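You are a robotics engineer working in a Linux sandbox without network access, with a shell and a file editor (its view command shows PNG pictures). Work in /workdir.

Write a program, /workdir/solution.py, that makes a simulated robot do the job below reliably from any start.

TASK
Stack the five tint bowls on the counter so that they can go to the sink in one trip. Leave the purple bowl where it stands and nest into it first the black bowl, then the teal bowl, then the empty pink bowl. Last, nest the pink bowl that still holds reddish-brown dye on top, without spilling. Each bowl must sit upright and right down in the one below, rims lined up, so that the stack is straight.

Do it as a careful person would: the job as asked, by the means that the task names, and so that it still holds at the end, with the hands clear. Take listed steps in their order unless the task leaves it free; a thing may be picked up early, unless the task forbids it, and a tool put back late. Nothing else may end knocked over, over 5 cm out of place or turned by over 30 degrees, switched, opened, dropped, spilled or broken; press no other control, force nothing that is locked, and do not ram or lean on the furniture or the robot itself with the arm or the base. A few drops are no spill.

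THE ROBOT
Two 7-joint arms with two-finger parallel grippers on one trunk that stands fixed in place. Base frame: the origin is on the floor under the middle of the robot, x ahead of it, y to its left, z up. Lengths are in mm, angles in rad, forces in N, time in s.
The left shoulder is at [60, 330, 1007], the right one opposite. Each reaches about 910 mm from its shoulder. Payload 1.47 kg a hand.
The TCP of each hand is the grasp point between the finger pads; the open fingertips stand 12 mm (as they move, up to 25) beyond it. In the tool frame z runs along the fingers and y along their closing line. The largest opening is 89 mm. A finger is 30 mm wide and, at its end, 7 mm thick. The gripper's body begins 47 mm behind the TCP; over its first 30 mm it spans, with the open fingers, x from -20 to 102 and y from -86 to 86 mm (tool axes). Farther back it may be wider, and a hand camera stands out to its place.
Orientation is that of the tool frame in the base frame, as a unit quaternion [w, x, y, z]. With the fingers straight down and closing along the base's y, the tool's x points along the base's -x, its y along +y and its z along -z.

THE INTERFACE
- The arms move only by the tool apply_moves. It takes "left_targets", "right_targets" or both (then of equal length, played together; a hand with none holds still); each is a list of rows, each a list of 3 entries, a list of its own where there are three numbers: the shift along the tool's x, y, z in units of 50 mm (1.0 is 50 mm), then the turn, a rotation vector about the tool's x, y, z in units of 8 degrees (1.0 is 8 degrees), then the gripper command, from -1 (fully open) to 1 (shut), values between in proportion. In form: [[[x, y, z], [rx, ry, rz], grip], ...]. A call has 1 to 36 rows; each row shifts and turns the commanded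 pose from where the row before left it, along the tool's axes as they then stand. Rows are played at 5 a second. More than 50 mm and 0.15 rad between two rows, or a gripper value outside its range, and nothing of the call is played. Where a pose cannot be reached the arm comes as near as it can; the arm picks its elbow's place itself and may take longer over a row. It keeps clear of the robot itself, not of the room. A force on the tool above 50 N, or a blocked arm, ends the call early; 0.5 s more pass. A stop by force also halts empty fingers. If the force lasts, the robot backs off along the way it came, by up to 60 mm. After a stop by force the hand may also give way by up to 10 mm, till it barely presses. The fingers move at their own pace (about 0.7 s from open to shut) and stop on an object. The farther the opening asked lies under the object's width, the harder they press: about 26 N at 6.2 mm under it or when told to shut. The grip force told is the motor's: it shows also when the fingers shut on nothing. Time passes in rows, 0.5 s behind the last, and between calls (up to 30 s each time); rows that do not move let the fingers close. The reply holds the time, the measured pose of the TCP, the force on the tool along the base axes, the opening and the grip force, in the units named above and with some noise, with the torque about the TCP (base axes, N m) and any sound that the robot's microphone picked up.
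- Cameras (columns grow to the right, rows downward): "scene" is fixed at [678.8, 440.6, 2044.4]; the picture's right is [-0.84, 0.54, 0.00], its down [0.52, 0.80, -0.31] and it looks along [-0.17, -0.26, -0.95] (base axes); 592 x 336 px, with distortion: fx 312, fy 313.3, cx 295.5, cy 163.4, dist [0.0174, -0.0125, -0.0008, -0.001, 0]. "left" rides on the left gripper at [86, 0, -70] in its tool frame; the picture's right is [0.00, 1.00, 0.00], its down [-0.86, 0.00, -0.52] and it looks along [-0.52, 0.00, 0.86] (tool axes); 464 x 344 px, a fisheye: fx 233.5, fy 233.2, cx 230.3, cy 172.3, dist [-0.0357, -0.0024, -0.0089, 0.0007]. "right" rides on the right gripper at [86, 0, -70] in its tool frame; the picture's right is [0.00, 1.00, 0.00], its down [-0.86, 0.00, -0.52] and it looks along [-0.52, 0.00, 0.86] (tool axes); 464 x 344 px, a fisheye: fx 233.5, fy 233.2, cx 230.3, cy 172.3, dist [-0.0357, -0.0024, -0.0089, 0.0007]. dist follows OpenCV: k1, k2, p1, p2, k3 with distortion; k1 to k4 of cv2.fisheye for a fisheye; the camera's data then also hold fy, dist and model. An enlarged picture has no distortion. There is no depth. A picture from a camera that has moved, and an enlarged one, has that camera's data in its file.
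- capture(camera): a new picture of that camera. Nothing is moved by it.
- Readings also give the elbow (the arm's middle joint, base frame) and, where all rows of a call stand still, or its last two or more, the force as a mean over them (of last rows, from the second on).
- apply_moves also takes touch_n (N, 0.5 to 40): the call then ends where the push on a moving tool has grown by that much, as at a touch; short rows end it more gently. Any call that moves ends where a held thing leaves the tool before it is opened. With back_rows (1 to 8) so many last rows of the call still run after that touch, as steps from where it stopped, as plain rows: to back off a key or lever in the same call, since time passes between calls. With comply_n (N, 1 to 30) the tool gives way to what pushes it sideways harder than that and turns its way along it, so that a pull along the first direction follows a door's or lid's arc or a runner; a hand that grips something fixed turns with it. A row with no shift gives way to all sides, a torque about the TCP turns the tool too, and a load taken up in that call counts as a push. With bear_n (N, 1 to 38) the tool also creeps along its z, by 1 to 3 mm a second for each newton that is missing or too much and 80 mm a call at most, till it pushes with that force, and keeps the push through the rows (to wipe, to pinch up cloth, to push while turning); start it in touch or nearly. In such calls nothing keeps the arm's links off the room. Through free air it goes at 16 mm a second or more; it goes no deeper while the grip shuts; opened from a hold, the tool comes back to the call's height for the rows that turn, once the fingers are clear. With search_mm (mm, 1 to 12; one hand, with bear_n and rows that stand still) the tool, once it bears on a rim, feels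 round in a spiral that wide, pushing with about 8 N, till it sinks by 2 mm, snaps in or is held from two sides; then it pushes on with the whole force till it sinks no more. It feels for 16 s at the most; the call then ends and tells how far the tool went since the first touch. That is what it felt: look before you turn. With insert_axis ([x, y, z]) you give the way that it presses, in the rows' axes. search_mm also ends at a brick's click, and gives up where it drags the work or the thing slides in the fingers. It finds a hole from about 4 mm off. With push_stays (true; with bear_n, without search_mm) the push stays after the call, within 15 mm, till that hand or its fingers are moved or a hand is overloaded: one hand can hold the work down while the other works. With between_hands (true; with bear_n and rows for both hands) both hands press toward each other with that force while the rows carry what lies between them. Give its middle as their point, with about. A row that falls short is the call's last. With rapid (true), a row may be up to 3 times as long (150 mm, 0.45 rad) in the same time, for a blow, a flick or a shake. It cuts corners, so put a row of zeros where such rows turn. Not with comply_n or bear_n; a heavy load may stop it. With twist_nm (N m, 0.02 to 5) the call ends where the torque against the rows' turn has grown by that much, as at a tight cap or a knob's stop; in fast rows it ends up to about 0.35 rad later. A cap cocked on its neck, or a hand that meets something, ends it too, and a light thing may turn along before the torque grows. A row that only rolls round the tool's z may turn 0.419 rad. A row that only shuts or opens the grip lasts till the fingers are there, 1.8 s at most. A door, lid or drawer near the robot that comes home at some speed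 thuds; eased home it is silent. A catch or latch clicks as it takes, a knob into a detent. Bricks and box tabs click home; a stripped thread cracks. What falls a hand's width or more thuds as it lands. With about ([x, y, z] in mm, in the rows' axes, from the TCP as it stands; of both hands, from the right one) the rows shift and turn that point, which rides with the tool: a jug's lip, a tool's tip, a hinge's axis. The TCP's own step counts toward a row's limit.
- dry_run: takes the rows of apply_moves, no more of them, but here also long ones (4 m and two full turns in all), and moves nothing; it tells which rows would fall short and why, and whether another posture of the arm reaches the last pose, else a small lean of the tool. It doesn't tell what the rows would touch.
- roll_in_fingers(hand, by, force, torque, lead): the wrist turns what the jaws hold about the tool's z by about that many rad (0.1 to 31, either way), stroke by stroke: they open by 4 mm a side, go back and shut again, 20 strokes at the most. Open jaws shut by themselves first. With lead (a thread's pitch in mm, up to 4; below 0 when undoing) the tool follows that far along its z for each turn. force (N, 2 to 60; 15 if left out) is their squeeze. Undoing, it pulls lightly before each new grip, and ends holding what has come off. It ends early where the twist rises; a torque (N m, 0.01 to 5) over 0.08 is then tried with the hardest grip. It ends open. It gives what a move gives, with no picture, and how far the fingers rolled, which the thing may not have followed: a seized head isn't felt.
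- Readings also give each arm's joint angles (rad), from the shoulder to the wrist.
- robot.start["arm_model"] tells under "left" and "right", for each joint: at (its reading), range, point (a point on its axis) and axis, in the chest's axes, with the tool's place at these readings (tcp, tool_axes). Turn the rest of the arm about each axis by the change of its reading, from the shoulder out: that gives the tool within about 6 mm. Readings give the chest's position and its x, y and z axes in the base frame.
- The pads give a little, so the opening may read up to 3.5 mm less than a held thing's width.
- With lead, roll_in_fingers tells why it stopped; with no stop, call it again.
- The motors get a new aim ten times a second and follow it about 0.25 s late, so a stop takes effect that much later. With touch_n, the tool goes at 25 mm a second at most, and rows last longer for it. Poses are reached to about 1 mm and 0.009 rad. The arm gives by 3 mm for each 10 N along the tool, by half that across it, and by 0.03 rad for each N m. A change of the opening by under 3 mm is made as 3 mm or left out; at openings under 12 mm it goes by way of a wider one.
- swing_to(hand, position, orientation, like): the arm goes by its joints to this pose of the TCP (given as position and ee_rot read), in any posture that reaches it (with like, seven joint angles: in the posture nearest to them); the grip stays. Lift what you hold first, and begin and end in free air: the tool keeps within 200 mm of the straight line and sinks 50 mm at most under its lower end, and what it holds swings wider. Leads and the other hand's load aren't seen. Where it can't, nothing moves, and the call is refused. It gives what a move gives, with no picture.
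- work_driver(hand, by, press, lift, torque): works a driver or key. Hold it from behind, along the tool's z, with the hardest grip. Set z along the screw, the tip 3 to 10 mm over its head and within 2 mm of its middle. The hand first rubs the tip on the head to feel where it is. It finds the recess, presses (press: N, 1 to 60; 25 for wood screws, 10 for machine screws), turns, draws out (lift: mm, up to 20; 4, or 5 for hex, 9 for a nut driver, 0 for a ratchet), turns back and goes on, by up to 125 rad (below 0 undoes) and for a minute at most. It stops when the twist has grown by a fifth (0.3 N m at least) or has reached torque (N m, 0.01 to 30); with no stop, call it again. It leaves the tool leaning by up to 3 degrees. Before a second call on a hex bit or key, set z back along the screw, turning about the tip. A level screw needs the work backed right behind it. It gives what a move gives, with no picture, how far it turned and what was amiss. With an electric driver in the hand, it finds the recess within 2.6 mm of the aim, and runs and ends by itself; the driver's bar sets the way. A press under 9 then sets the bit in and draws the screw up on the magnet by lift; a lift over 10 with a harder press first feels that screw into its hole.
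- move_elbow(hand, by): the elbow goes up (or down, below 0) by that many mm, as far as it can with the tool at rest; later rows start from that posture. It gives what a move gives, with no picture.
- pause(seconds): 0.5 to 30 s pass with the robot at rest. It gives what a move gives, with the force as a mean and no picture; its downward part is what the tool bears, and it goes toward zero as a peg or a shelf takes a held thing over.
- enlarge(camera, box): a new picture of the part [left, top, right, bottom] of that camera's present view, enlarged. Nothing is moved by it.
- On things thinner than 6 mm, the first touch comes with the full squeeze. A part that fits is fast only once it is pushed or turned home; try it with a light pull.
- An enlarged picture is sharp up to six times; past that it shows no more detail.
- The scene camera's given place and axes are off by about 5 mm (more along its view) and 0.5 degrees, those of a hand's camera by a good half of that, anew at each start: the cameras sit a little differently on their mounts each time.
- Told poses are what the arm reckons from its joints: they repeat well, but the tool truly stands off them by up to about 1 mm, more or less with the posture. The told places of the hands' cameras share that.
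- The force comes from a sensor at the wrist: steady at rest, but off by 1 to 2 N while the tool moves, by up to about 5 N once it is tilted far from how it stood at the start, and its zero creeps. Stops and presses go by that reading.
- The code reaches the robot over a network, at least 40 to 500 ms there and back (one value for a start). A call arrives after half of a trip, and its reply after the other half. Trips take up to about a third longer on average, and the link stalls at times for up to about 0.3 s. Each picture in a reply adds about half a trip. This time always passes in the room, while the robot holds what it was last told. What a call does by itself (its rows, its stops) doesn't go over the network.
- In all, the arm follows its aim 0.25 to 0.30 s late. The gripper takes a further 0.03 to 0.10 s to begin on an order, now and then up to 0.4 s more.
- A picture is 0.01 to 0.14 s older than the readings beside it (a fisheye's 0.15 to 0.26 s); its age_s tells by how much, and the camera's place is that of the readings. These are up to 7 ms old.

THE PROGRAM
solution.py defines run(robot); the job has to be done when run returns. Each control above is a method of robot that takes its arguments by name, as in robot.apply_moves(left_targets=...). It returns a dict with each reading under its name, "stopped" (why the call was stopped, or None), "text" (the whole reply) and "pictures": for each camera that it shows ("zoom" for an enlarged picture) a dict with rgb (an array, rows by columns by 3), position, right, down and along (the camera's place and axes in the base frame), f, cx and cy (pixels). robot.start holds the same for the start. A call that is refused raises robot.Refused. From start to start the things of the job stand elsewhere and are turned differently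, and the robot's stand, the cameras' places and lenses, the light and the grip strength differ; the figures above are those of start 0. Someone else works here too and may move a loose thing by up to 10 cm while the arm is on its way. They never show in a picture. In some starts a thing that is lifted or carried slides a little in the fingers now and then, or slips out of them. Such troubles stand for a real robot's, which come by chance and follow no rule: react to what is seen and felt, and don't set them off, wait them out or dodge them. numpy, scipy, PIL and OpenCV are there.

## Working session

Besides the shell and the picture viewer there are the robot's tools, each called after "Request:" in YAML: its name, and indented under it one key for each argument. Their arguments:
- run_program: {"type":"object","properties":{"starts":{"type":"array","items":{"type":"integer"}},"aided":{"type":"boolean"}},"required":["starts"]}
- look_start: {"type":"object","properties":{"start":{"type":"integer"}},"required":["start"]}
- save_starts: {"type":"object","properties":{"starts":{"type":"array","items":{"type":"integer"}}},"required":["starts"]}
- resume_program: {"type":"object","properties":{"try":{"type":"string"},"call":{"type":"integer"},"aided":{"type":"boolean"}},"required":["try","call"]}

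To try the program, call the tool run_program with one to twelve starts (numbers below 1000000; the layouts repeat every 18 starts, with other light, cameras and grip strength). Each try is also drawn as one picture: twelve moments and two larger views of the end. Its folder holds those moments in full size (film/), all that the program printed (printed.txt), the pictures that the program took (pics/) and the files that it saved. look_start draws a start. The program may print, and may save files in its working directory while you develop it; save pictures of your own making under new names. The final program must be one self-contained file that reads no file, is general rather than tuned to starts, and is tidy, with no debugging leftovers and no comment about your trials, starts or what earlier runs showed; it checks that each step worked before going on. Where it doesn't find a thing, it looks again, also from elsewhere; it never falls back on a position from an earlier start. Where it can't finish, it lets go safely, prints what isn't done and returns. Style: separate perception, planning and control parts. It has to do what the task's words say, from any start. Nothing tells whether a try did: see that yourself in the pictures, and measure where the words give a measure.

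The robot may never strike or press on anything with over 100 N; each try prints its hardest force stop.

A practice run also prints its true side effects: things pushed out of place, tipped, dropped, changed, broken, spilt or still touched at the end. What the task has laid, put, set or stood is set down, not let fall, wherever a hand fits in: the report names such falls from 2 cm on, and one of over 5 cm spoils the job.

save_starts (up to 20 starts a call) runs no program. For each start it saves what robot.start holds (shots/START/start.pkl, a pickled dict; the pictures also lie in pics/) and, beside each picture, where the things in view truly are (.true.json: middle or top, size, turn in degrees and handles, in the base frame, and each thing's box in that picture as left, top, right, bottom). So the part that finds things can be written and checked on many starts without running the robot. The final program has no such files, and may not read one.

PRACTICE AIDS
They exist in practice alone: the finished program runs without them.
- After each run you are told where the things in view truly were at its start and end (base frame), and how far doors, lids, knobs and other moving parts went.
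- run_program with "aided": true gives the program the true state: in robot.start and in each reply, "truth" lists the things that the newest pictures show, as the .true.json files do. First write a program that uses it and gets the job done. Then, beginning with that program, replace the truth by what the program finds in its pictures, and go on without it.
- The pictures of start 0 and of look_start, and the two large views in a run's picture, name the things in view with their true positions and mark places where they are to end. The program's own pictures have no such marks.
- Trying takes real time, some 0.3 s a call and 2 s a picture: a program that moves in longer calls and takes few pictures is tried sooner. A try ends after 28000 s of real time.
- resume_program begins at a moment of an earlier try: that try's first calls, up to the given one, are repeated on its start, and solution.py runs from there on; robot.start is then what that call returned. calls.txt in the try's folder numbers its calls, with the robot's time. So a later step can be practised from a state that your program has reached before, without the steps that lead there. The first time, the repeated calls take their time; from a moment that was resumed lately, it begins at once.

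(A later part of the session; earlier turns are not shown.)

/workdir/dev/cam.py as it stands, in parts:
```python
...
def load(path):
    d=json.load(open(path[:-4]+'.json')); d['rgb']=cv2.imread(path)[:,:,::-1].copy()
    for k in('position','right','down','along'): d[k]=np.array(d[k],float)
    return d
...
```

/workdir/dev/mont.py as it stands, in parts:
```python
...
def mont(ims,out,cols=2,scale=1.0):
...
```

```bash
cd /workdir; cat dev/p4_job.py dev/dbg.py dev/replay.py dev/mont.py
```

```text
ATTEMPTS = 12
HOVER = 10.0
TOUCH = 3.0
BUMP = 6.0


@dataclass
class Hold:
    """A bowl in the fingers: the tool's pose in the bowl's frame, and where the bowl was taken."""
    name: str
    grip: Pose
    origin: Pose


class Job:
    """The steps of the job.  One arm works at a time, while the other waits and watches the stack."""

    def __init__(self, robot):
        self.arms = {side: Arm(robot, side) for side in SHOULDERS}
        self.scene = Scene(robot, self.arms)
        self.first_view = self.scene.view("scene", robot.start["pictures"]["scene"])
        self.arm, self.idle = self.arms.values()
        self.hold = None

    # ------------------------------------------------------------------ looking

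    def travel(self, arm, goal):
        arm.travel(goal, self.scene.counter + 4 * NEST_STEP + HEIGHT + 65)

    def park(self, arm):
        middle = self.scene.bowls["purple"].p if "purple" in self.scene.bowls else WORK_MIDDLE
        pose = park_pose(arm.side, np.array([*middle[:2], self.scene.counter]))
        if arm.pose.distance(pose) > 30 or arm.pose.angle(pose) > 10 * DEG:
            self.travel(arm, pose)

    def use(self, side):
        self.arm = self.arms[side]
        self.idle = next(arm for arm in self.arms.values() if arm is not self.arm)
        self.park(self.idle)

    def look_from(self, pose):
        self.travel(self.arm, pose)
        return self.scene.view(self.arm.side)

    def look_around(self, place=None):
        """Views of a place from close by, then of the whole counter from every camera."""
        if place is not None:
            for roll in (0, 50 * DEG):
                yield self.look_from(view_pose(self.arm.side, place + HEIGHT * UP, 38 * DEG, roll, 230))
        for side in self.arms:
            self.use(side)
            self.park(self.arm)
            yield self.scene.view("scene")
            for pose in lookouts(side, self.scene.counter):
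                yield self.look_from(pose)

    def side_for(self, bowl):
        """The arm on a bowl's side of the stack."""
        return "left" if bowl.p[1] > self.scene.top.p[1] else "right"

    def survey(self):
        """Find the five bowls, and fit the cameras to them."""
        scene = self.scene
        for arm in self.arms.values():
            arm.move(Pose([340, SHOULDERS[arm.side][1], scene.counter + 300], arm.pose.R))
        if not any(map(scene.discover, chain([self.first_view], self.look_around()))):
            raise Trouble("not all five bowls were found")
        views = [self.first_view]
        for _ in range(3):
            for side in self.arms:
                self.use(side)
                outward = np.sign(SHOULDERS[side][1])
                target = min(scene.loose(None), key=lambda bowl: abs(bowl.p[1] - scene.top.p[1] - 190 * outward))
                views += [self.look_from(pose) for pose in survey_poses(side, target.p + HEIGHT * UP)]
                self.park(self.arm)
                views.append(scene.view(side))
            if scene.calibrate(views) and scene.tell_dye(views):
                return
            views = list(self.look_around())
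        raise Trouble("the bowls couldn't be made out well enough")

    def relocate(self, name):
        """Find a bowl, or the stack, and its handle again, from as many places as it takes."""
        scene = self.scene
        place = scene.bowls[name].p
        if flat_distance(place, scene.top.p) > 2 * RIM_RADIUS:
            self.use(self.side_for(scene.bowls[name]))
        for view in self.look_around(place):
            scene.update(view, but=name)
            if name not in scene.stack and view.pixel_size(scene.top) < 1.5 and scene.find_in_stack(name, view):
                return
            if scene.follow(name, view, span=300) and name not in scene.unsure:
                return
        raise Trouble(f"the {name} bowl can't be found standing upright")

    # ------------------------------------------------------------------ handling

    def plan(self, name):
        """Choose an arm, and how it takes the bowl: to carry it, or else to turn it first."""
        scene = self.scene
        bowl = scene.bowls[name]
        sides = [self.side_for(bowl)]
        if abs(bowl.p[1] - scene.top.p[1]) < 100:
            sides = [self.arm.side, self.idle.side]
        for planner in (plan_pick,) if over(bowl, scene.top) else (plan_pick, plan_turn):
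            for side in sides:
                if plan := planner(side, bowl, scene.stacked(), scene.loose(name)):
                    self.use(side)
                    return plan
        raise Trouble(f"no grip on the {name} bowl is within reach")

    def approach(self, name, plan):
        """Bring the open fingers to the bowl, after a last look from close by."""
        scene, arm = self.scene, self.arm
        planned = scene.bowls[name]
        arm.order_gap(plan.gap)
        view = self.look_from((planned @ plan.grip).backed(APPROACH))
        scene.update(view, but=name)
        found = scene.find_in_stack(name, view) if over(planned, scene.top) else scene.follow(name, view)
        if not found or not (scene.aim_at_handle(name, view) or isinstance(plan, Turn)):
            raise Trouble(f"the {name} bowl isn't as it was seen before")
        bowl = scene.bowls[name]
        if bowl.distance(planned) > 15 or bowl.angle(planned) > 15 * DEG:
            raise Trouble(f"the {name} bowl has moved")
        tool = bowl @ plan.grip
        arm.settle(tool.backed(APPROACH))
        if arm.creep(tool, BUMP):
            raise Trouble(f"the fingers met the {name} bowl too early")
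        arm.settle(tool)

    def grasp(self, name, plan, least, most):
        self.approach(name, plan)
        self.arm.set_gap(0)
        if not least < self.arm.gap < most:
            raise Trouble(f"the fingers missed the {name} bowl")
        self.hold = Hold(name, plan.grip, self.scene.bowls[name])

    def release(self):
        self.hold = None
        self.arm.set_gap(OPEN_TO_RELEASE)
        self.arm.move(self.arm.pose.backed(APPROACH), 80.0)

    def turn(self, name, plan):
        """Turn a bowl on the spot, lifted just clear of the counter."""
        scene, arm = self.scene, self.arm
        self.grasp(name, plan, 1.5, 12)
        bowl = scene.bowls[name]
        path = [Pose.upright(bowl.p, bowl.heading + angle) for angle in np.linspace(0, plan.angle, 30)]
        arm.move(arm.pose.raised(TURN_HEIGHT), 40.0)
        arm.follow([pose.raised(TURN_HEIGHT) @ plan.grip for pose in path], 100.0, 0.45)
        arm.creep(arm.pose.raised(-TURN_HEIGHT - 1), TOUCH, 1.5)
        scene.bowls[name] = path[-1]
        self.release()
        view = scene.view(arm.side)
        if not scene.follow(name, view):
            raise Trouble(f"the {name} bowl isn't where it was turned")
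        scene.aim_at_handle(name, view)

    def pick(self, name, plan):
        """Take a bowl by its handle, note how it lies in the fingers, and lift it."""
        scene, arm = self.scene, self.arm
        self.grasp(name, plan, HANDLE_WIDTH - 4, HANDLE_WIDTH + 3)
        bowl = scene.measure_grasped(name, scene.view(arm.side), arm.pose)
        if bowl is None:
            raise Trouble(f"the {name} bowl isn't seen in the fingers")
        self.hold.grip = bowl.inverse() @ arm.pose
        arm.move(arm.pose.raised(CARRY_HEIGHT), 60.0)

    def held_pose(self):
        return self.arm.pose @ self.hold.grip.inverse()

    def check_hold(self):
        """Look at the carried bowl and what stands around it; True if it has slid in the fingers."""
        scene, arm, hold = self.scene, self.arm, self.hold
        if abs(arm.gap - HANDLE_WIDTH) > 6:
            raise Trouble(f"the {hold.name} bowl slipped out of the fingers")
        view = scene.view(arm.side)
        bowl = scene.measure_carried(hold.name, view, arm.pose, hold.grip)
        if bowl is None:
            raise Trouble(f"the {hold.name} bowl isn't seen in the fingers")
        grip = bowl.inverse() @ arm.pose
        slid = grip.angle(hold.grip) > 1.0 * DEG or grip.distance(hold.grip) > 4
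        if slid:
            hold.grip = grip
        scene.bowls[hold.name] = self.held_pose()
        scene.update(view, but=hold.name)
        return slid

    def path_to(self, goal):
        obstacles = self.scene.stacked() + self.scene.loose(self.hold.name)
        return carry_path(self.held_pose(), goal, self.hold.grip, obstacles, self.scene.counter)

    def carry_along(self, path):
        self.arm.follow([pose @ self.hold.grip for pose in path], 110.0, 0.4)

    def bring_over_stack(self):
        """Carry the bowl, level, to above its seat; look before the climb and again at the top."""
        scene = self.scene
        for _ in range(10):
            self.check_hold()
            bowl = self.held_pose()
            if over(bowl, scene.top):
                if not any(scene.follow("purple", scene.view(camera)) for camera in (self.idle.side, "scene")):
                    scene.lose("purple")
                    raise Trouble("the stack isn't where it stood")
            seat = plan_seat(self.arm.side, self.hold.grip, scene.stacked(), scene.loose(self.hold.name))
            if seat is None:
                raise Trouble(f"the {self.arm.side} arm can't reach the stack with this grip")
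            if flat_distance(bowl.p, seat.pose.p) < 5 and bowl.angle(seat.pose) < 5 * DEG:
                return seat.pose
            path = self.path_to(seat.pose)
            low = list(takewhile(lambda pose: pose.p[2] < scene.counter + CARRY_HEIGHT + 10, path))
            self.carry_along(low if len(low) > 4 else path)
        raise Trouble(f"the {self.hold.name} bowl didn't come to rest over the stack")

    def lower_into(self, seat):
        """Lower the bowl till the stack takes it, level and all the way down."""
        arm, hold = self.arm, self.hold
        for _ in range(5):
            arm.settle(Pose([*seat.p[:2], max(self.held_pose().p[2], seat.p[2] + HOVER)], seat.R) @ hold.grip)
            bumped = arm.creep(seat.raised(HOVER) @ hold.grip, TOUCH)
            if self.check_hold() or bumped:
                arm.move(arm.pose.raised(HOVER * bumped), 60.0)
                continue
            arm.settle(seat.raised(HOVER) @ hold.grip)
            touched = arm.creep(seat.raised(-8) @ hold.grip, TOUCH, 1.5)
            if not self.check_hold() and touched and self.held_pose().p[2] < seat.p[2] + 5:
                return
            arm.move(arm.pose.raised(HOVER), 60.0)
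        raise Trouble(f"the {hold.name} bowl doesn't go down into the stack")

    def put_back(self):
        """Set down what is held, where it came from if the arm can, and draw the hand back."""
        if self.hold and self.arm.gap > 1.5:
            if flat_distance(self.held_pose().p, self.hold.origin.p) > 10:
                with suppress(Trouble):
                    self.carry_along(self.path_to(self.hold.origin))
            self.arm.creep(self.arm.pose.raised(self.scene.counter - 4 - self.held_pose().p[2]), TOUCH)
        if self.hold:
            self.scene.bowls[self.hold.name] = self.held_pose()
        with suppress(Trouble):
            self.release()

    # ------------------------------------------------------------------ the job

    def advance(self, name, tolerance):
        """Take the next step with a bowl: turn it, or nest it and see that it sits."""
        scene = self.scene
        scene.update(scene.view("scene"))
        for other in ("purple", name):
            if other in scene.unsure:
                self.relocate(other)
        plan = self.plan(name)
        if isinstance(plan, Turn):
            self.turn(name, plan)
            return
        self.pick(name, plan)
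        seat = self.bring_over_stack()
        self.lower_into(seat)
        self.release()
        if not scene.find_in_stack(name, scene.view(self.arm.side)):
            raise Trouble(f"the {name} bowl isn't seen in the stack")
        bowl = scene.bowls[name]
        if bowl.tilt < 3.5 * DEG * tolerance and bowl.distance(seat) < 6 * tolerance:
            scene.enter_stack(name, seat.heading)

    def nest(self, name):
        for attempt in range(ATTEMPTS):
            try:
                self.advance(name, 1 + attempt / ATTEMPTS)
            except Trouble as trouble:
                print(f"Trying again: {trouble}.")
                self.put_back()
                self.scene.lose(name)
            if name in self.scene.stack:
                return
        raise Trouble(f"the {name} bowl couldn't be nested")

    def finish(self):
        """Take both hands clear."""
        for arm in (self.arm, self.idle):
            with suppress(Trouble):
                self.park(arm)


def run(robot):
    job = Job(robot)
    try:
        job.survey()
        for name in list(COLOURS)[1:]:
            job.nest(name)
        print("The five bowls are stacked.")
    except Trouble as trouble:
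        left = [name for name in COLOURS if name not in job.scene.stack]
        print(f"Not done: {trouble}. Still to nest: {', '.join(left)}.")
    job.finish()


# ---------------- development logging (not part of the final program) ----------------
import pickle, builtins, traceback
_f = open('dbg.txt', 'w'); np.set_printoptions(suppress=True, precision=1)
def D(*a): builtins.print(*a, file=_f, flush=True)
def print(*a): D('!!', *a); builtins.print(*a)
LOG = []; TR = {}; CLK = [0]; INFO = {}
def truth_in(r, scene):
    for t in r.get('truth') or []:
        if t['name'] == 'purple tint bowl' and 'top' in t: TR['purple'] = Pose.upright(np.array(t['top']) - 4 * UP, t['yaw'] * DEG)
        if 'centre' in t and t['name'].endswith('tint bowl') and not t['name'].startswith('purple'):
            c = np.array(t['centre']) - 18.5 * unit(t['yaw'] * DEG) - 31 * UP; n = t['name'].split()[0]
            if n == 'pink' and 'dye' in TR and 'pink' in TR:
                if flat_distance(TR['dye'].p, TR['pink'].p) < 20 or flat_distance(c, TR['pink'].p) < 20:
                    if c[2] > TR['pink'].p[2] + 6 and 'pink' in scene.stack: n = 'dye'
                elif 'pink' in scene.stack or np.linalg.norm(c - TR['dye'].p) < 30: n = 'dye'
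            elif n == 'pink' and c[1] < 0: n = 'dye'
            TR[n] = Pose.upright(c, t['yaw'] * DEG); INFO[n] = (t['tilt'], t['foot_top_z'])
class Proxy:
    def __init__(s, robot): s.r = robot; s.start = robot.start; s.Refused = robot.Refused; s.scene = None; s.last = None
    def capture(s, camera):
        r = s.r.capture(camera=camera); truth_in(r, s.scene); s.last = r
        LOG.append(dict(cam=camera, pic=r['pictures'][camera], truth=r.get('truth'), bowls={n: (v.p, v.R) for n, v in s.scene.bowls.items()},
                        true={n: (v.p, v.heading) for n, v in TR.items()}, stack=list(s.scene.stack), counter=s.scene.counter,
                        mounts={k: (m.p, m.R) for k, m in s.scene.mounts.items()}, hands={k: (a.pose.p, a.pose.R, a.gap) for k, a in s.scene.arms.items()}))
        D(f'      pic {len(LOG) - 1} {camera} t={CLK[0]}')
        return r
    def apply_moves(s, **k):
        r = s.r.apply_moves(**k); CLK[0] = r['clock']
        if r['stopped']:
            side = 'left' if 'left_targets' in k else 'right'
            D('      stop:', r['stopped'][:60], np.array(r[side + '_position']), np.array(r[side + '_force']), r[side + '_finger_gap'])
        return r
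def err(n, pose):
    if n not in TR: return ''
    return f"{n} err {pose.p - TR[n].p} {wrap(pose.heading - TR[n].heading) / DEG:.1f} tilt {pose.tilt / DEG:.1f}/{INFO.get(n, ['?'])[0]}"
def hook(cls, name, after):
    f = getattr(cls, name)
    def g(self, *a, **k):
        r = f(self, *a, **k); after(self, r, *a); return r
    setattr(cls, name, g)
hook(Scene, 'calibrate', lambda s, r, v: [D('calibrate', r, round(s.counter, 1), s.unsure)] + [D('   ', k, m.p, rotation_vector(m.R) / DEG * 10) for k, m in s.mounts.items()])
hook(Scene, 'tell_dye', lambda s, r, v: [D('tell_dye', r, {n: [round(x) for x in (floor_hue_shift(w, s.bowls[n]) for w in v) if x is not None] for n in ('pink', 'dye')})] + [D('   ', err(n, b)) for n, b in s.bowls.items()])
hook(Job, 'plan', lambda s, r, n: D('==', n, s.arm.side, type(r).__name__, round(getattr(r, 'angle', 0) / DEG), round(np.arccos(-r.grip.R[2, 2]) / DEG)))
hook(Job, 'approach', lambda s, r, n, p: D('   approach', err(n, s.scene.bowls[n])))
hook(Job, 'grasp', lambda s, r, n, *a: D('   gap', s.arm.gap))
hook(Job, 'turn', lambda s, r, n, p: D('   turned', err(n, s.scene.bowls[n])))
hook(Job, 'check_hold', lambda s, r: D('   hold', 'SLID' if r else '', err(s.hold.name, s.held_pose()), 'lean', round(np.arccos(-s.hold.grip.R[2, 2]) / DEG, 1), 'z', round(s.held_pose().p[2] - s.scene.top.p[2], 1)))
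hook(Job, 'bring_over_stack', lambda s, r: D('   over', err(s.scene.stack[-1], s.scene.top), 'rel', round(wrap(r.heading - TR[s.scene.stack[-1]].heading) / DEG) if TR else ''))
hook(Scene, 'find_in_stack', lambda s, r, n, v: D('   in stack', r, err(n, s.bowls[n]), s.bowls[n].p - s.top.p, s.bowls[n].R.T @ UP / DEG))
hook(Scene, 'enter_stack', lambda s, r, n, h: D('   STACK', [(k, (TR[k].p - TR['purple'].p).round(1).tolist(), INFO.get(k, [0])[0]) for k in s.stack] if TR else s.stack))
_follow = Scene.follow
def follow(self, name, view, span=130):
    old = self.bowls[name]; r = _follow(self, name, view, span); new = self.bowls[name]
    if old.distance(new) > 3 or old.angle(new) > 3 * DEG: D('      MOVED?', name, view.name, new.p - old.p, round(old.angle(new) / DEG), err(name, new))
    return r
Scene.follow = follow
_init = Scene.__init__
def init(self, robot, arms): _init(self, robot, arms); robot.scene = self; truth_in(robot.start, self)
Scene.__init__ = init
_run = run
def run(robot):
    LOG.append(dict(cam='scene', pic=robot.start['pictures']['scene'], hands={}))
    try: _run(Proxy(robot))
    except Exception: D(traceback.format_exc()); raise
    finally: D('end', CLK[0]); pickle.dump(LOG, open('log.pkl', 'wb'))
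import pickle,sys,time,glob
sys.path.insert(0,'dev')
exec(''.join(open(f'dev/{n}.py').read() for n in('p0_geometry','p1_vision','p2_planning','p3_arm','p4_job')))
from mont import mont
np.set_printoptions(precision=1,suppress=True,linewidth=200)
class A: pass
def restore(l):
    arms={}
    for k,(p,R,g) in l['hands'].items():
        a=A(); a.side=k; a.pose=Pose(p,R); a.gap=g; arms[k]=a
    s=Scene(None,arms); s.bowls={n:Pose(*v) for n,v in l['bowls'].items()}; s.stack=list(l['stack']); s.counter=l['counter']; s.mounts={k:Pose(*v) for k,v in l['mounts'].items()}
    return s,s.view(l['cam'],l['pic'])
def draw(v,fits,hidden=(),scale=2):
    im=np.array(v.picture['rgb'])[:,:,::-1].copy(); m=v.without(hidden)==0; im[m]=(im[m]*.75).astype(np.uint8)+np.array([60,0,0],np.uint8)
    im=cv2.resize(im,None,fx=scale,fy=scale,interpolation=cv2.INTER_CUBIC)
    for f in fits:
        for e in f.edges:
            for p,m in zip(e.pixels,e.misses(f.pose)): cv2.circle(im,tuple(int(x) for x in (p+.5)*scale),2,(0,255,0) if abs(m)<2 else (0,0,255),-1)
    return im
FITS=[]; _fit=fit_bowl
def fit_bowl(view,shapes,guess,spread,hidden=(),**k):
    f=_fit(view,shapes,guess,spread,hidden,**k); FITS.append((f,hidden)); return f
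if __name__=='__main__':
    ims=[]
    for arg in sys.argv[1:]:
        run_,i,n=arg.split(':'); l=pickle.load(open(f'runs/{run_}/log.pkl','rb'))[int(i)]; s,v=restore(l); FITS.clear(); old=s.bowls[n]
        r=s.follow(n,v); print(arg,r,s.bowls[n].p-old.p,[(f.count,round(f.share,2),f.pose.p-old.p) for f,_ in FITS])
        im=draw(v,[FITS[0][0]],FITS[0][1],4); c=(v.project(old.apply(40*UP))*4).astype(int); c=np.clip(c,(330,300),np.array(im.shape[1::-1])-(330,300))
        ims.append(im[c[1]-300:c[1]+300,c[0]-330:c[0]+330])
    mont(ims,'pics/a.png',3)
import cv2,sys,numpy as np
def mont(ims,out,cols=2,scale=1.0):
    ims=[cv2.imread(i) if isinstance(i,str) else i for i in ims]
    ims=[cv2.resize(i,None,fx=scale,fy=scale,interpolation=cv2.INTER_CUBIC if scale>1 else cv2.INTER_AREA) for i in ims]
    h=max(i.shape[0] for i in ims); w=max(i.shape[1] for i in ims)
    rows=(len(ims)+cols-1)//cols
    M=np.zeros((rows*h,cols*w,3),np.uint8)
    for k,i in enumerate(ims):
        M[k//cols*h:k//cols*h+i.shape[0],k%cols*w:k%cols*w+i.shape[1]]=i
    cv2.imwrite(out,M)
if __name__=='__main__':
    mont(sys.argv[4:],sys.argv[1],int(sys.argv[2]),float(sys.argv[3]))
```

```bash
cd /workdir; ls runs/008_start12; grep -n "" runs/008_start12/dbg.txt | sed -n 1,400p | awk '/pic 5[5-9]|pic 6/{f=1} f' | head -60
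```

```text
calls.txt
dbg.txt
film
film.png
log.pkl
pics
printed.txt
solution.py
6:      pic 6 right t=56.0
7:      pic 7 right t=60.9
8:      pic 8 right t=65.8
9:calibrate True 904.5 {'dye'}
10:    scene [2.  2.1 5.1] [ 1.2 -2.8  8.2]
11:    left [ 1.6 -1.3  5.6] [-0.8 -3.   0.7]
12:    right [ 0.6 -1.2  3.5] [-2.4  5.9 -2.9]
13:tell_dye True {'pink': [0, 3], 'dye': [28, 26, 25]}
14:    purple err [-0.3 -1.3 -0.5] 0.8 tilt 0.0/?
15:    black err [ 0.  -1.2 -0.5] 0.1 tilt 0.0/0
16:    teal err [-0.1  0.7 -0.5] 0.4 tilt 0.0/0
17:    pink err [ 1.3 -2.1 -0.5] -125.0 tilt 0.0/0
18:    dye err [ 2.1  1.4 -0.5] 0.0 tilt 0.0/0
19:      pic 9 scene t=65.8
20:      MOVED? pink scene [-0.5 -0.3  0. ] 126 pink err [ 0.8 -2.5 -0.5] 1.3 tilt 0.0/0
21:== black left Turn 140 20
22:      pic 10 left t=78.6
23:      MOVED? purple left [  3.5 -10.8   0. ] 3 purple err [  3.2 -12.1  -0.5] 3.8 tilt 0.0/?
24:   approach black err [ 0.  -1.2 -0.5] -3.8 tilt 0.0/0
25:   gap 5.6
26:      stop: stopped in row 4 (left hand): the force on the tool changed  [694.7 204.5 964.1] [0.4 0.1 1.1] 5.6
27:      pic 11 left t=102.8
28:   turned black err [-0.3 -0.4 -0.5] -4.8 tilt 0.0/0
29:      pic 12 scene t=102.8
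30:== black left Pick 0 45
31:      pic 13 left t=108.2
32:   approach black err [-0.8  0.6 -0.5] -0.0 tilt 0.0/0
33:   gap 24.0
34:      pic 14 left t=115.5
35:      pic 15 left t=117.2
36:      MOVED? purple left [-3.6  9.7  0. ] 0 purple err [-0.4 -2.4 -0.5] 3.8 tilt 0.0/?
37:   hold  black err [-0.7 -0.5  0.4] -0.6 tilt 0.2/0 lean 45.1 z 21.9
38:      pic 16 left t=121.5
39:   hold  black err [-1.  -0.6  1. ] -0.2 tilt 0.3/0 lean 45.1 z 88.5
40:      pic 17 right t=121.5
41:      MOVED? purple right [4.  5.5 0. ] 6 purple err [ 3.6  3.1 -0.5] -2.6 tilt 0.0/?
42:      pic 18 left t=124.9
43:   hold  black err [-0.7 -2.3  0.7] -0.6 tilt 0.3/0 lean 45.1 z 89.2
44:      pic 19 right t=124.9
45:   over purple err [ 3.6  3.1 -0.5] -2.6 tilt 0.0/? rel 177
46:      pic 20 left t=130.3
47:   hold  black err [-0.2 -1.7  0.9] -0.5 tilt 0.3/0 lean 45.1 z 23.3
48:      stop: stopped in row 10 (left hand): the force on the tool changed [643.5  99.8 978.7] [-0.2 -0.3  2.1] 24.0
49:      pic 21 left t=134.2
50:   hold  black err [-0.7 -1.   0.1] 0.5 tilt 0.6/1 lean 45.1 z 14.6
51:      pic 22 left t=137.9
52:   in stack True black err [-0.4 -0.8 -0.3] -0.1 tilt 1.5/1 [ 0.5  0.1 14.1] [-1.1 -1.  57.3]
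53:   STACK [('purple', [0.0, 0.0, 0.0], 0), ('black', [0.5, -1.0, 14.0], 1)]
54:      pic 23 scene t=137.9
55:== teal right Turn -90 20
56:      pic 24 right t=150.5
57:   approach teal err [-1.4  0.9 -0.5] 1.0 tilt 0.0/0
58:   gap 3.2
59:      pic 25 right t=169.0
60:   turned teal err [ 0.2 -0.3 -0.5] 1.0 tilt 0.0/0
61:      pic 26 scene t=169.0
62:== teal right Pick 0 45
63:      pic 27 right t=174.6
64:   approach teal err [-0.4  0.2 -0.5] 0.1 tilt 0.0/0
65:   gap 24.0
```

```bash
cd /workdir; cat > dev/showpics.py <<'E'
import pickle,sys,numpy as np
sys.path.insert(0,'dev')
from mont import mont
L=pickle.load(open(f'runs/{sys.argv[1]}/log.pkl','rb'))
ims=[np.array(L[int(i)]['pic']['rgb'])[:,:,::-1].copy() for i in sys.argv[2:]]
mont(ims,'pics/a.png',2,1.5)
E
python3 dev/showpics.py 008_start12 63 64 65 66
```

```text
(no output)
```

```bash
cd /workdir; awk '/pic 59 /{f=1} f' runs/008_start12/dbg.txt | head -40
```

```text
      pic 59 left t=287.6
      pic 60 scene t=287.6
!! Trying again: the stack isn't where it stood.
      stop: stopped in row 6 (right hand): the force on the tool changed [ 627.3 -110.8  971.6] [ 0.3 -0.6 -0.1] 24.0
      pic 61 scene t=297.1
== teal right Pick 0 45
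      pic 62 right t=299.8
   approach teal err [ 0.4  1.  -0.5] 0.2 tilt 0.0/0
   gap 24.0
      pic 63 right t=306.7
      pic 64 right t=308.4
   hold  teal err [ 0.1  0.6 -0.1] 0.3 tilt 0.0/0 lean 44.8 z 7.9
      pic 65 right t=312.5
!! Trying again: the teal bowl isn't seen in the fingers.
      stop: stopped in row 6 (right hand): the force on the tool changed [ 624.5 -114.2  973.4] [0.3 0.1 1.2] 24.0
      pic 66 scene t=321.7
      MOVED? purple scene [30.9 42.7  0. ] 15 purple err [-0.9 -1.2 -0.5] -0.8 tilt 0.0/?
      MOVED? teal scene [-3.4 -0.1  0. ] 2 teal err [ 2.2  2.9 -0.5] 1.7 tilt 0.0/0
== teal right Pick 0 45
      pic 67 right t=325.8
   approach teal err [ 0.3  1.1 -0.5] 0.3 tilt 0.0/0
   gap 24.0
      pic 68 right t=332.7
      pic 69 right t=334.4
   hold  teal err [ 0.1  0.7 -0.1] -0.0 tilt 0.1/0 lean 45.2 z 7.9
      pic 70 right t=336.8
   hold  teal err [ 0.6  1.3 -0.2] 0.0 tilt 0.1/0 lean 45.2 z 13.8
      pic 71 right t=341.0
   hold  teal err [ 0.6  0.7 -0.3] -0.6 tilt 0.0/0 lean 45.2 z 88.7
      pic 72 left t=341.0
      pic 73 scene t=341.0
!! Trying again: the stack isn't where it stood.
      stop: stopped in row 6 (right hand): the force on the tool changed [ 620.8 -117.2  964.9] [0.4 0.1 0.5] 24.0
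      pic 74 scene t=351.9
== teal right Pick 0 45
      pic 75 right t=354.6
   approach teal err [ 0.1  1.1 -0.5] 0.3 tilt 0.0/0
   gap 24.0
      pic 76 right t=361.7
      pic 77 right t=363.5
```

View /workdir/pics/a.png

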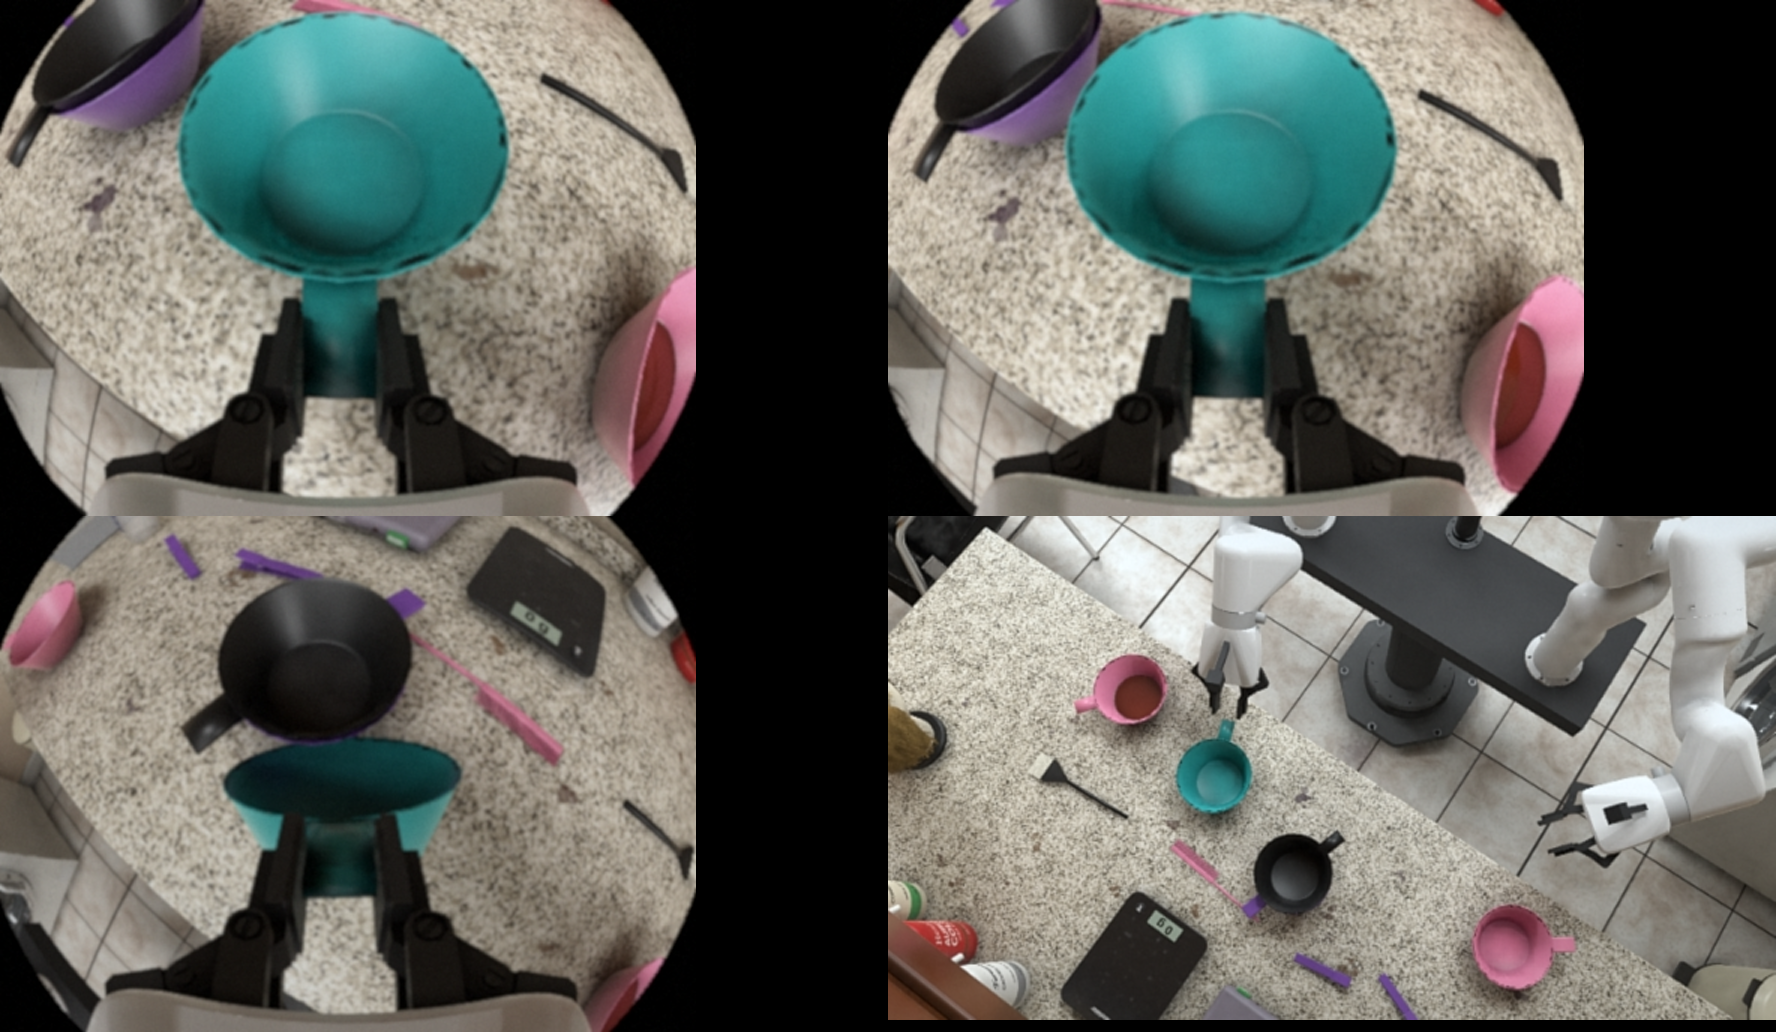

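```bash
cd /workdir; grep -n -E " (30[4-9]|31[0-9]|32[0-2])\.[0-9]" runs/008_start12/calls.txt | cut -c1-400 | head -30; head -5 runs/008_start12/calls.txt | cut -c1-300; grep -E "SLID|Trying|STACK|==|left the" runs/008_start12/dbg.txt
```

```text
167:167 304.0 s apply_moves
168:168 305.2 s apply_moves
169:169 306.7 s apply_moves
170:170 306.7 s capture
171:171 308.4 s apply_moves
172:172 308.5 s capture
173:173 312.5 s apply_moves
174:174 312.5 s capture
175:175 316.4 s apply_moves
176:176 318.2 s apply_moves
177:177 319.7 s apply_moves
178:178 321.7 s apply_moves
179:179 321.7 s capture
1 2.2 s apply_moves
2 6.1 s apply_moves
3 11.4 s apply_moves
4 16.5 s apply_moves
5 23.7 s apply_moves
== black left Turn 140 20
== black left Pick 0 45
   STACK [('purple', [0.0, 0.0, 0.0], 0), ('black', [0.5, -1.0, 14.0], 1)]
== teal right Turn -90 20
== teal right Pick 0 45
!! Trying again: the stack isn't where it stood.
== teal right Pick 0 45
!! Trying again: the stack isn't where it stood.
== teal right Pick 0 45
   hold SLID teal err [ 0.7 -0.6  0.7] 0.2 tilt 1.2/0 lean 44.8 z 87.7
!! Trying again: the stack isn't where it stood.
== teal right Pick 0 45
!! Trying again: the stack isn't where it stood.
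== teal right Pick 0 45
!! Trying again: the stack isn't where it stood.
== teal right Pick 0 45
!! Trying again: the teal bowl isn't seen in the fingers.
== teal right Pick 0 45
!! Trying again: the stack isn't where it stood.
== teal right Pick 0 45
   hold SLID teal err [-0.4  0.2 -1.5] 0.1 tilt 2.9/4 lean 47.4 z 83.5
!! Trying again: the stack isn't where it stood.
== teal right Pick 0 45
!! Trying again: the stack isn't where it stood.
== teal right Pick 0 45
!! Trying again: the stack isn't where it stood.
== teal right Pick 0 45
!! Trying again: the stack isn't where it stood.
```

```bash
cd /workdir; grep -E "SLID|left the" runs/*/dbg.txt | cut -c1-200; ls runs/006_start12 runs/005_start0; grep -il -E "slid|slip|left the" runs/*/printed.txt
```

```text
runs/008_start0/dbg.txt:   hold SLID black err [-1.8  0.3 -3.1] -0.6 tilt 3.8/5 lean 48.7 z 14.8
runs/008_start0/dbg.txt:   hold SLID teal err [-1.1 -0.6 -1.8] -0.1 tilt 2.3/3 lean 47.1 z 3.6
runs/008_start0/dbg.txt:   hold SLID pink err [-0.3 -1.2 -1.9] -0.4 tilt 2.1/3 lean 47.2 z -1.0
runs/008_start12/dbg.txt:   hold SLID teal err [ 0.7 -0.6  0.7] 0.2 tilt 1.2/0 lean 44.8 z 87.7
runs/008_start12/dbg.txt:   hold SLID teal err [-0.4  0.2 -1.5] 0.1 tilt 2.9/4 lean 47.4 z 83.5
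runs/008_start13/dbg.txt:   hold SLID black err [-3.3  0.2 -1.5] 0.2 tilt 3.9/4 lean 48.5 z 82.5
runs/008_start13/dbg.txt:   hold SLID teal err [-3.3  1.6 -0.8] 0.3 tilt 2.5/3 lean 47.0 z 4.8
runs/008_start13/dbg.txt:   hold SLID teal err [-1.4  0.8  0.6] 0.1 tilt 1.2/1 lean 47.4 z 89.1
runs/008_start13/dbg.txt:   hold SLID teal err [-3.3  0.3 -0.4] 0.1 tilt 3.1/4 lean 48.1 z 82.1
runs/008_start13/dbg.txt:   hold SLID teal err [-1.1  2.3  0.8] 0.6 tilt 1.1/0 lean 44.1 z 16.3
runs/008_start13/dbg.txt:   hold SLID teal err [-0.6 -1.3 -1.4] 0.5 tilt 1.6/1 lean 44.6 z 22.2
runs/008_start13/dbg.txt:   hold SLID pink err [-2.5  1.  -2.2] 0.1 tilt 3.3/4 lean 48.3 z -2.1
runs/008_start13/dbg.txt:   hold SLID pink err [ 0.4  0.7 -1.6] 0.5 tilt 1.4/1 lean 48.3 z 89.5
runs/008_start13/dbg.txt:   hold SLID dye err [-5.1  0.1 -1. ] 1.2 tilt 7.2/7 lean 52.3 z -27.5
runs/008_start13/dbg.txt:   hold SLID dye err [-1.9  0.2  0. ] 0.4 tilt 1.7/2 lean 54.2 z 86.6
runs/005_start0:
calls.txt
film
film.png
log.pkl
pics
printed.txt
solution.py

runs/006_start12:
calls.txt
dbg.txt
film
film.png
log.pkl
pics
printed.txt
solution.py
runs/004_start0/printed.txt
runs/005_start0/printed.txt
```

```bash
cd /workdir; grep -i -B6 -A6 -E "slid|slip|left the" runs/004_start0/printed.txt | cut -c1-220 | head -80; echo ------; grep -i -B6 -A6 -E "slid|slip|left the" runs/005_start0/printed.txt | cut -c1-220 | head -60; echo; cat runs/006_start12/dbg.txt | cut -c1-200 | head -80
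```

```text
    open pink in tool [-0.6 46.5 62.1] yaw -28 tilt 0 [905.0, 966.0] gap 30.4 t 91.3
left t 93.2 -> [537.6 500.6 977.3] err [-0.1 -0.3  0.1] 0.27 F [0.1, 0.3, 1.1] T [-0.02, -0.14, 0.02] gap 4.8 23.9  []
    shut pink in tool [-3.2 49.9 60.8] yaw -32 tilt 1 [904.0, 970.0] gap 4.8 t 93.2
    lift pink in tool [-2.6 49.7 61.6] yaw -31 tilt 2 [917.0, 983.0] gap 4.8 t 94.3
left t 96.2 -> [ 537.6  500.6 1084.3] err [-0.7  0.6  0.3] 0.43 F [-0.1, 0.0, -0.5] T [-0.02, 0.0, -0.01] gap 4.8 24.7  []
    high pink in tool [-2.9 48.8 61.5] yaw -32 tilt 1 [1011.0, 1077.0] gap 4.8 t 96.2
left t 98.0 -> [ 565.9  382.6 1084.3] err [-0.6  4.4 -0.3] 0.94 F [-0.2, 0.3, 0.0] T [-0.05, -0.02, -0.03] gap 0.0 18.7 stopped in row 7 (left hand): the held thing left the tool; the commanded pose is now the measured o
    carry pink in tool [ 49.7   2.8 159. ] yaw -24 tilt 0 [905.0, 966.0] gap 0.0 t 98.0
    carry pink in tool [181.7 -49.3 139.9] yaw -11 tilt 0 [905.0, 966.0] gap 0.0 t 100.3
    carry pink in tool [ 280.9 -153.4  103. ] yaw 2 tilt 0 [905.0, 966.0] gap 0.0 t 102.7
    carry pink in tool [ 281.8 -155.6  100.6] yaw 2 tilt 0 [905.0, 966.0] gap 0.0 t 103.9
left t 105.5 -> [ 632.6  143.3 1035.3] err [ 0.3  0.5 -0.2] 0.21 F [-0.3, -0.1, 0.3] T [0.02, -0.05, 0.0] gap 0.0 18.6  []
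    near pink in tool [ 280.6 -138.8   54.9] yaw 2 tilt 0 [905.0, 966.0] gap 0.0 t 105.5
------
    turned teal in tool [ 1.1 38.3 78.8] (1, [907.0, 973.0]) gap 7.2 F [ 0.3 -0.1 -0.5] t None
    left teal in tool [  0.8  38.  123.1] (0, [905.0, 966.0]) gap 32.4 F [ 0.4 -0.3 -0.2] t None
Pick -135 0 0 [98. -0. 62.]
    open teal in tool [3.490e+01 1.000e-01 1.102e+02] (0, [905.0, 966.0]) gap 52.4 F [ 0.  -0.3  0. ] t None
    shut teal in tool [3.490e+01 1.000e-01 1.103e+02] (0, [905.0, 966.0]) gap 24.1 F [ 0.  -0.3  0. ] t None
    lifted teal in tool [ 34.9   0.3 111.2] (0, [928.0, 989.0]) gap 24.1 F [ 0.3  0.  -0.9] t None
!!TROUBLE the right arm was stopped: stopped in row 10 (right hand): the held thing left the tool; the commanded pose is now the measured one gap 0.0 [535.9 -83.9 995.8] lifted
    [595.96212723 -28.86290796 905.        ] (0, [905.0, 966.0])
Pick -139 0 0 [98. -0. 62.]
    open teal in tool [ 35.5  -0.5 110.7] (0, [905.0, 966.0]) gap 52.0 F [ 0.2 -0.2 -0.1] t None
    shut teal in tool [ 35.5  -0.8 110.6] (0, [905.0, 966.0]) gap 24.1 F [ 0.3  0.  -0.1] t None
    lifted teal in tool [ 35.4  -0.2 111.1] (0, [926.0, 988.0]) gap 24.1 F [ 0.1 -0.3 -0.6] t None
    beside teal in tool [ 35.7  -0.2 111.6] (0, [934.0, 997.0]) gap 24.1 F [ 0.2 -0.1 -0.4] t None

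===== black
Turn 6 140 53 [-11.  60.  60.]
    open black in tool [ -0.8 -36.1  76.6] (0, [905.0, 966.0]) gap 31.6 F [-0.2  0.3  0.6]
    shut black in tool [ -0.9 -38.   77.8] (1, [905.0, 967.0]) gap 6.8 F [0.  0.3 1.4]
    turned black in tool [ -2.3 -39.   78.2] (1, [908.0, 972.0]) gap 6.8 F [ 0.   0.2 -0.2]
    left black in tool [ -2.1 -39.7 122.6] (0, [905.0, 966.0]) gap 32.0 F [0.2 0.  0.1]
Pick 147 0 0 [98. -0. 62.]
    open black in tool [ 35.    0.5 111.1] (0, [905.0, 966.0]) gap 52.0 F [-0.2 -0.2  1.3]
    shut black in tool [ 35.5   1.2 111.6] (0, [905.0, 966.0]) gap 24.0 F [-0.3 -0.4  1.4]
    lifted black in tool [ 34.7   0.5 111.8] (0, [926.0, 988.0]) gap 24.0 F [0.  0.  0.5]
    beside black in tool [ 35.3  -0.  112. ] (0, [926.0, 988.0]) gap 24.0 F [-0.3 -0.1  0.5]
    above black in tool [ 32.2  -0.5 113.4] (3, [969.0, 1039.0]) gap 24.0 F [-0.5  0.4  0.5]
    near black in tool [ 32.2  -0.4 113.1] (3, [921.0, 990.0]) gap 24.0 F [-0.2 -0.2  0.7]
    touch True [ 0.1 -0.5  5.4]
    touch black in tool [ 32.1  -0.  113.8] (2, [920.0, 987.0]) gap 24.0 F [0.  0.  1.2]
    left black in tool [ 32.3  -0.6 157.9] (1, [920.0, 984.0]) gap 38.0 F [-0.1  0.   0.9]
  STACK [('purple', [0.0, 0.0, 0.0], 0), ('black', [-0.5, 1.0, 16.0], 1)]
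===== teal
Turn -73 -90 24 [ 39. -46.  60.]
    open teal in tool [-0.1 36.8 77. ] (0, [905.0, 966.0]) gap 32.4 F [0.2 0.1 0. ]
    shut teal in tool [ 2.8 38.4 77. ] (1, [904.0, 969.0]) gap 4.0 F [ 0.4 -0.2  0.3]
    turned teal in tool [ 3.  37.8 78.3] (2, [908.0, 975.0]) gap 4.0 F [ 0.1  0.  -0.5]
    left teal in tool [  1.9  36.8 123.6] (0, [905.0, 966.0]) gap 32.0 F [ 0.1  0.  -0.2]
Pick -161 0 0 [98. -0. 62.]
    open teal in tool [ 35.4   1.4 109.9] (0, [905.0, 966.0]) gap 52.0 F [ 0.  -0.2  0. ]
    shut teal in tool [ 35.    0.4 110.4] (0, [905.0, 966.0]) gap 24.0 F [0.2 0.  0.1]
    lifted teal in tool [ 35.5   0.2 110.6] (1, [926.0, 989.0]) gap 24.0 F [ 0.  -0.1 -0.7]
    beside teal in tool [ 35.1   1.4 111.1] (0, [934.0, 996.0]) gap 24.0 F [ 0.  -0.2 -0.6]
    above teal in tool [ 32.8   0.2 111.8] (2, [988.0, 1056.0]) gap 24.0 F [ 0.  -0.2 -0.3]
    near teal in tool [ 33.5   0.3 111.8] (2, [940.0, 1008.0]) gap 24.0 F [ 0.  -0.1 -0.4]
    touch True [0.6 0.  3.5]
    touch teal in tool [ 33.3  -0.1 111.7] (2, [936.0, 1002.0]) gap 24.0 F [ 0.2 -0.8  1.1]
    left teal in tool [ 34.4   0.7 156.3] (2, [936.0, 1002.0]) gap 38.0 F [ 0.2  0.  -0.1]
  STACK [('purple', [0.0, 0.0, 0.0], 0), ('black', [-0.5, -0.0, 16.0], 1), ('teal', [-0.3, -0.2, 33.0], 2)]
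===== pink
Pick 125 0 8 [98. -0. 62.]
    open pink in tool [ 34.4  -0.1 110.2] (0, [905.0, 966.0]) gap 52.0 F [-0.2  0.3  1.3]
    shut pink in tool [ 35.2   0.7 110.8] (0, [905.0, 966.0]) gap 24.0 F [-0.3  0.   1.1]
    lifted pink in tool [ 33.9  -0.1 110.9] (1, [925.0, 989.0]) gap 24.0 F [-0.4  0.1  0.6]
    beside pink in tool [ 34.4  -0.  110.3] (0, [950.0, 1012.0]) gap 24.0 F [-0.2  0.   0.5]
    above pink in tool [ 34.9  -0.7 110.8] (0, [1011.0, 1073.0]) gap 24.0 F [-0.2  0.   0.5]
    near pink in tool [ 34.3  -1.1 110. ] (0, [962.0, 1024.0]) gap 24.0 F [-0.3  0.   0.5]
    touch True [ 0.6 -0.2  0. ]
    touch pink in tool [ 34.2  -0.7 111. ] (1, [953.0, 1016.0]) gap 24.0 F [ 0.2 -0.2  2.3]
    left pink in tool [ 35.9  -0.8 155.9] (1, [953.0, 1016.0]) gap 38.0 F [-0.1 -0.2  0.9]
  STACK [('purple', [0.0, 0.0, 0.0], 0), ('black', [-0.5, -0.0, 16.0], 0), ('teal', [-0.3, -0.2, 33.0], 1), ('pink', [0.5, -0.0, 48.0], 1)]
===== dye
Turn -36 -140 46 [ 11. -60.  60.]
    open dye in tool [ 0.9 36.4 77.4] (0, [905.0, 966.0]) gap 32.0 F [-0.1 -0.1 -0.1]
    shut dye in tool [ 1.4 38.7 78.5] (1, [904.0, 968.0]) gap 6.4 F [ 0.4 -0.1  0.1]
    turned dye in tool [ 0.9 38.7 79.3] (1, [907.0, 972.0]) gap 6.4 F [ 0.   0.1 -1. ]
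    left dye in tool [  1.6  37.7 122.9] (0, [905.0, 966.0]) gap 32.0 F [ 0.2 -0.2 -0.1]
Pick -175 0 8 [98. -0. 62.]
    open dye in tool [ 34.4  -0.8 111. ] (0, [905.0, 966.0]) gap 52.0 F [-0.2  0.1  0.2]
    shut dye in tool [ 34.5  -0.7 111. ] (0, [905.0, 966.0]) gap 24.0 F [-0.2  0.2  0.1]
    lifted dye in tool [ 34.2  -0.7 110.8] (0, [926.0, 988.0]) gap 24.0 F [ 0.2  0.  -1. ]
    beside dye in tool [ 19.4   1.  116.9] (9, [939.0, 1027.0]) gap 24.0 F [ 0.2  0.1 -1. ]
!!MOVED black [739.  93. 921.] [748. 196. 921.] 161 178 t [array([ 500.,  452., 1095.]), array([ 658.,   42., 1088.])] above
!!MOVED teal [740.  93. 938.] [749. 196. 937.] -148 -131 t [array([ 500.,  452., 1095.]), array([ 658.,   42., 1088.])] above
!!MOVED pink [740.  93. 953.] [748. 196. 954.] 161 178 t [array([ 500.,  452., 1095.]), array([ 658.,   42., 1088.])] above
!!MOVED purple [740.  93. 905.] [749. 196. 905.] 0 17 t [array([ 500.,  452., 1095.]), array([ 658.,   42., 1088.])] above
    above dye in tool [ 18.7   1.4 117.3] (9, [996.0, 1086.0]) gap 24.0 F [ 0.  -0.2 -0.7]
!!MOVED black [748. 196. 921.] [740. 298. 921.] 178 -177 t [array([ 500.,  452., 1095.]), array([ 677.,  127., 1089.])] above
!!MOVED teal [749. 196. 937.] [741. 298. 937.] -131 -126 t [array([ 500.,  452., 1095.]), array([ 677.,  127., 1089.])] above
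!!MOVED pink [748. 196. 954.] [740. 299. 954.] 178 -177 t [array([ 500.,  452., 1095.]), array([ 677.,  127., 1089.])] above
!!MOVED purple [749. 196. 905.] [741. 298. 905.] 17 22 t [array([ 500.,  452., 1095.]), array([ 677.,  127., 1089.])] above
    above dye in tool [ 19.4   0.8 116.1] (9, [998.0, 1088.0]) gap 24.0 F [ 0.  -0.1 -0.9]
```

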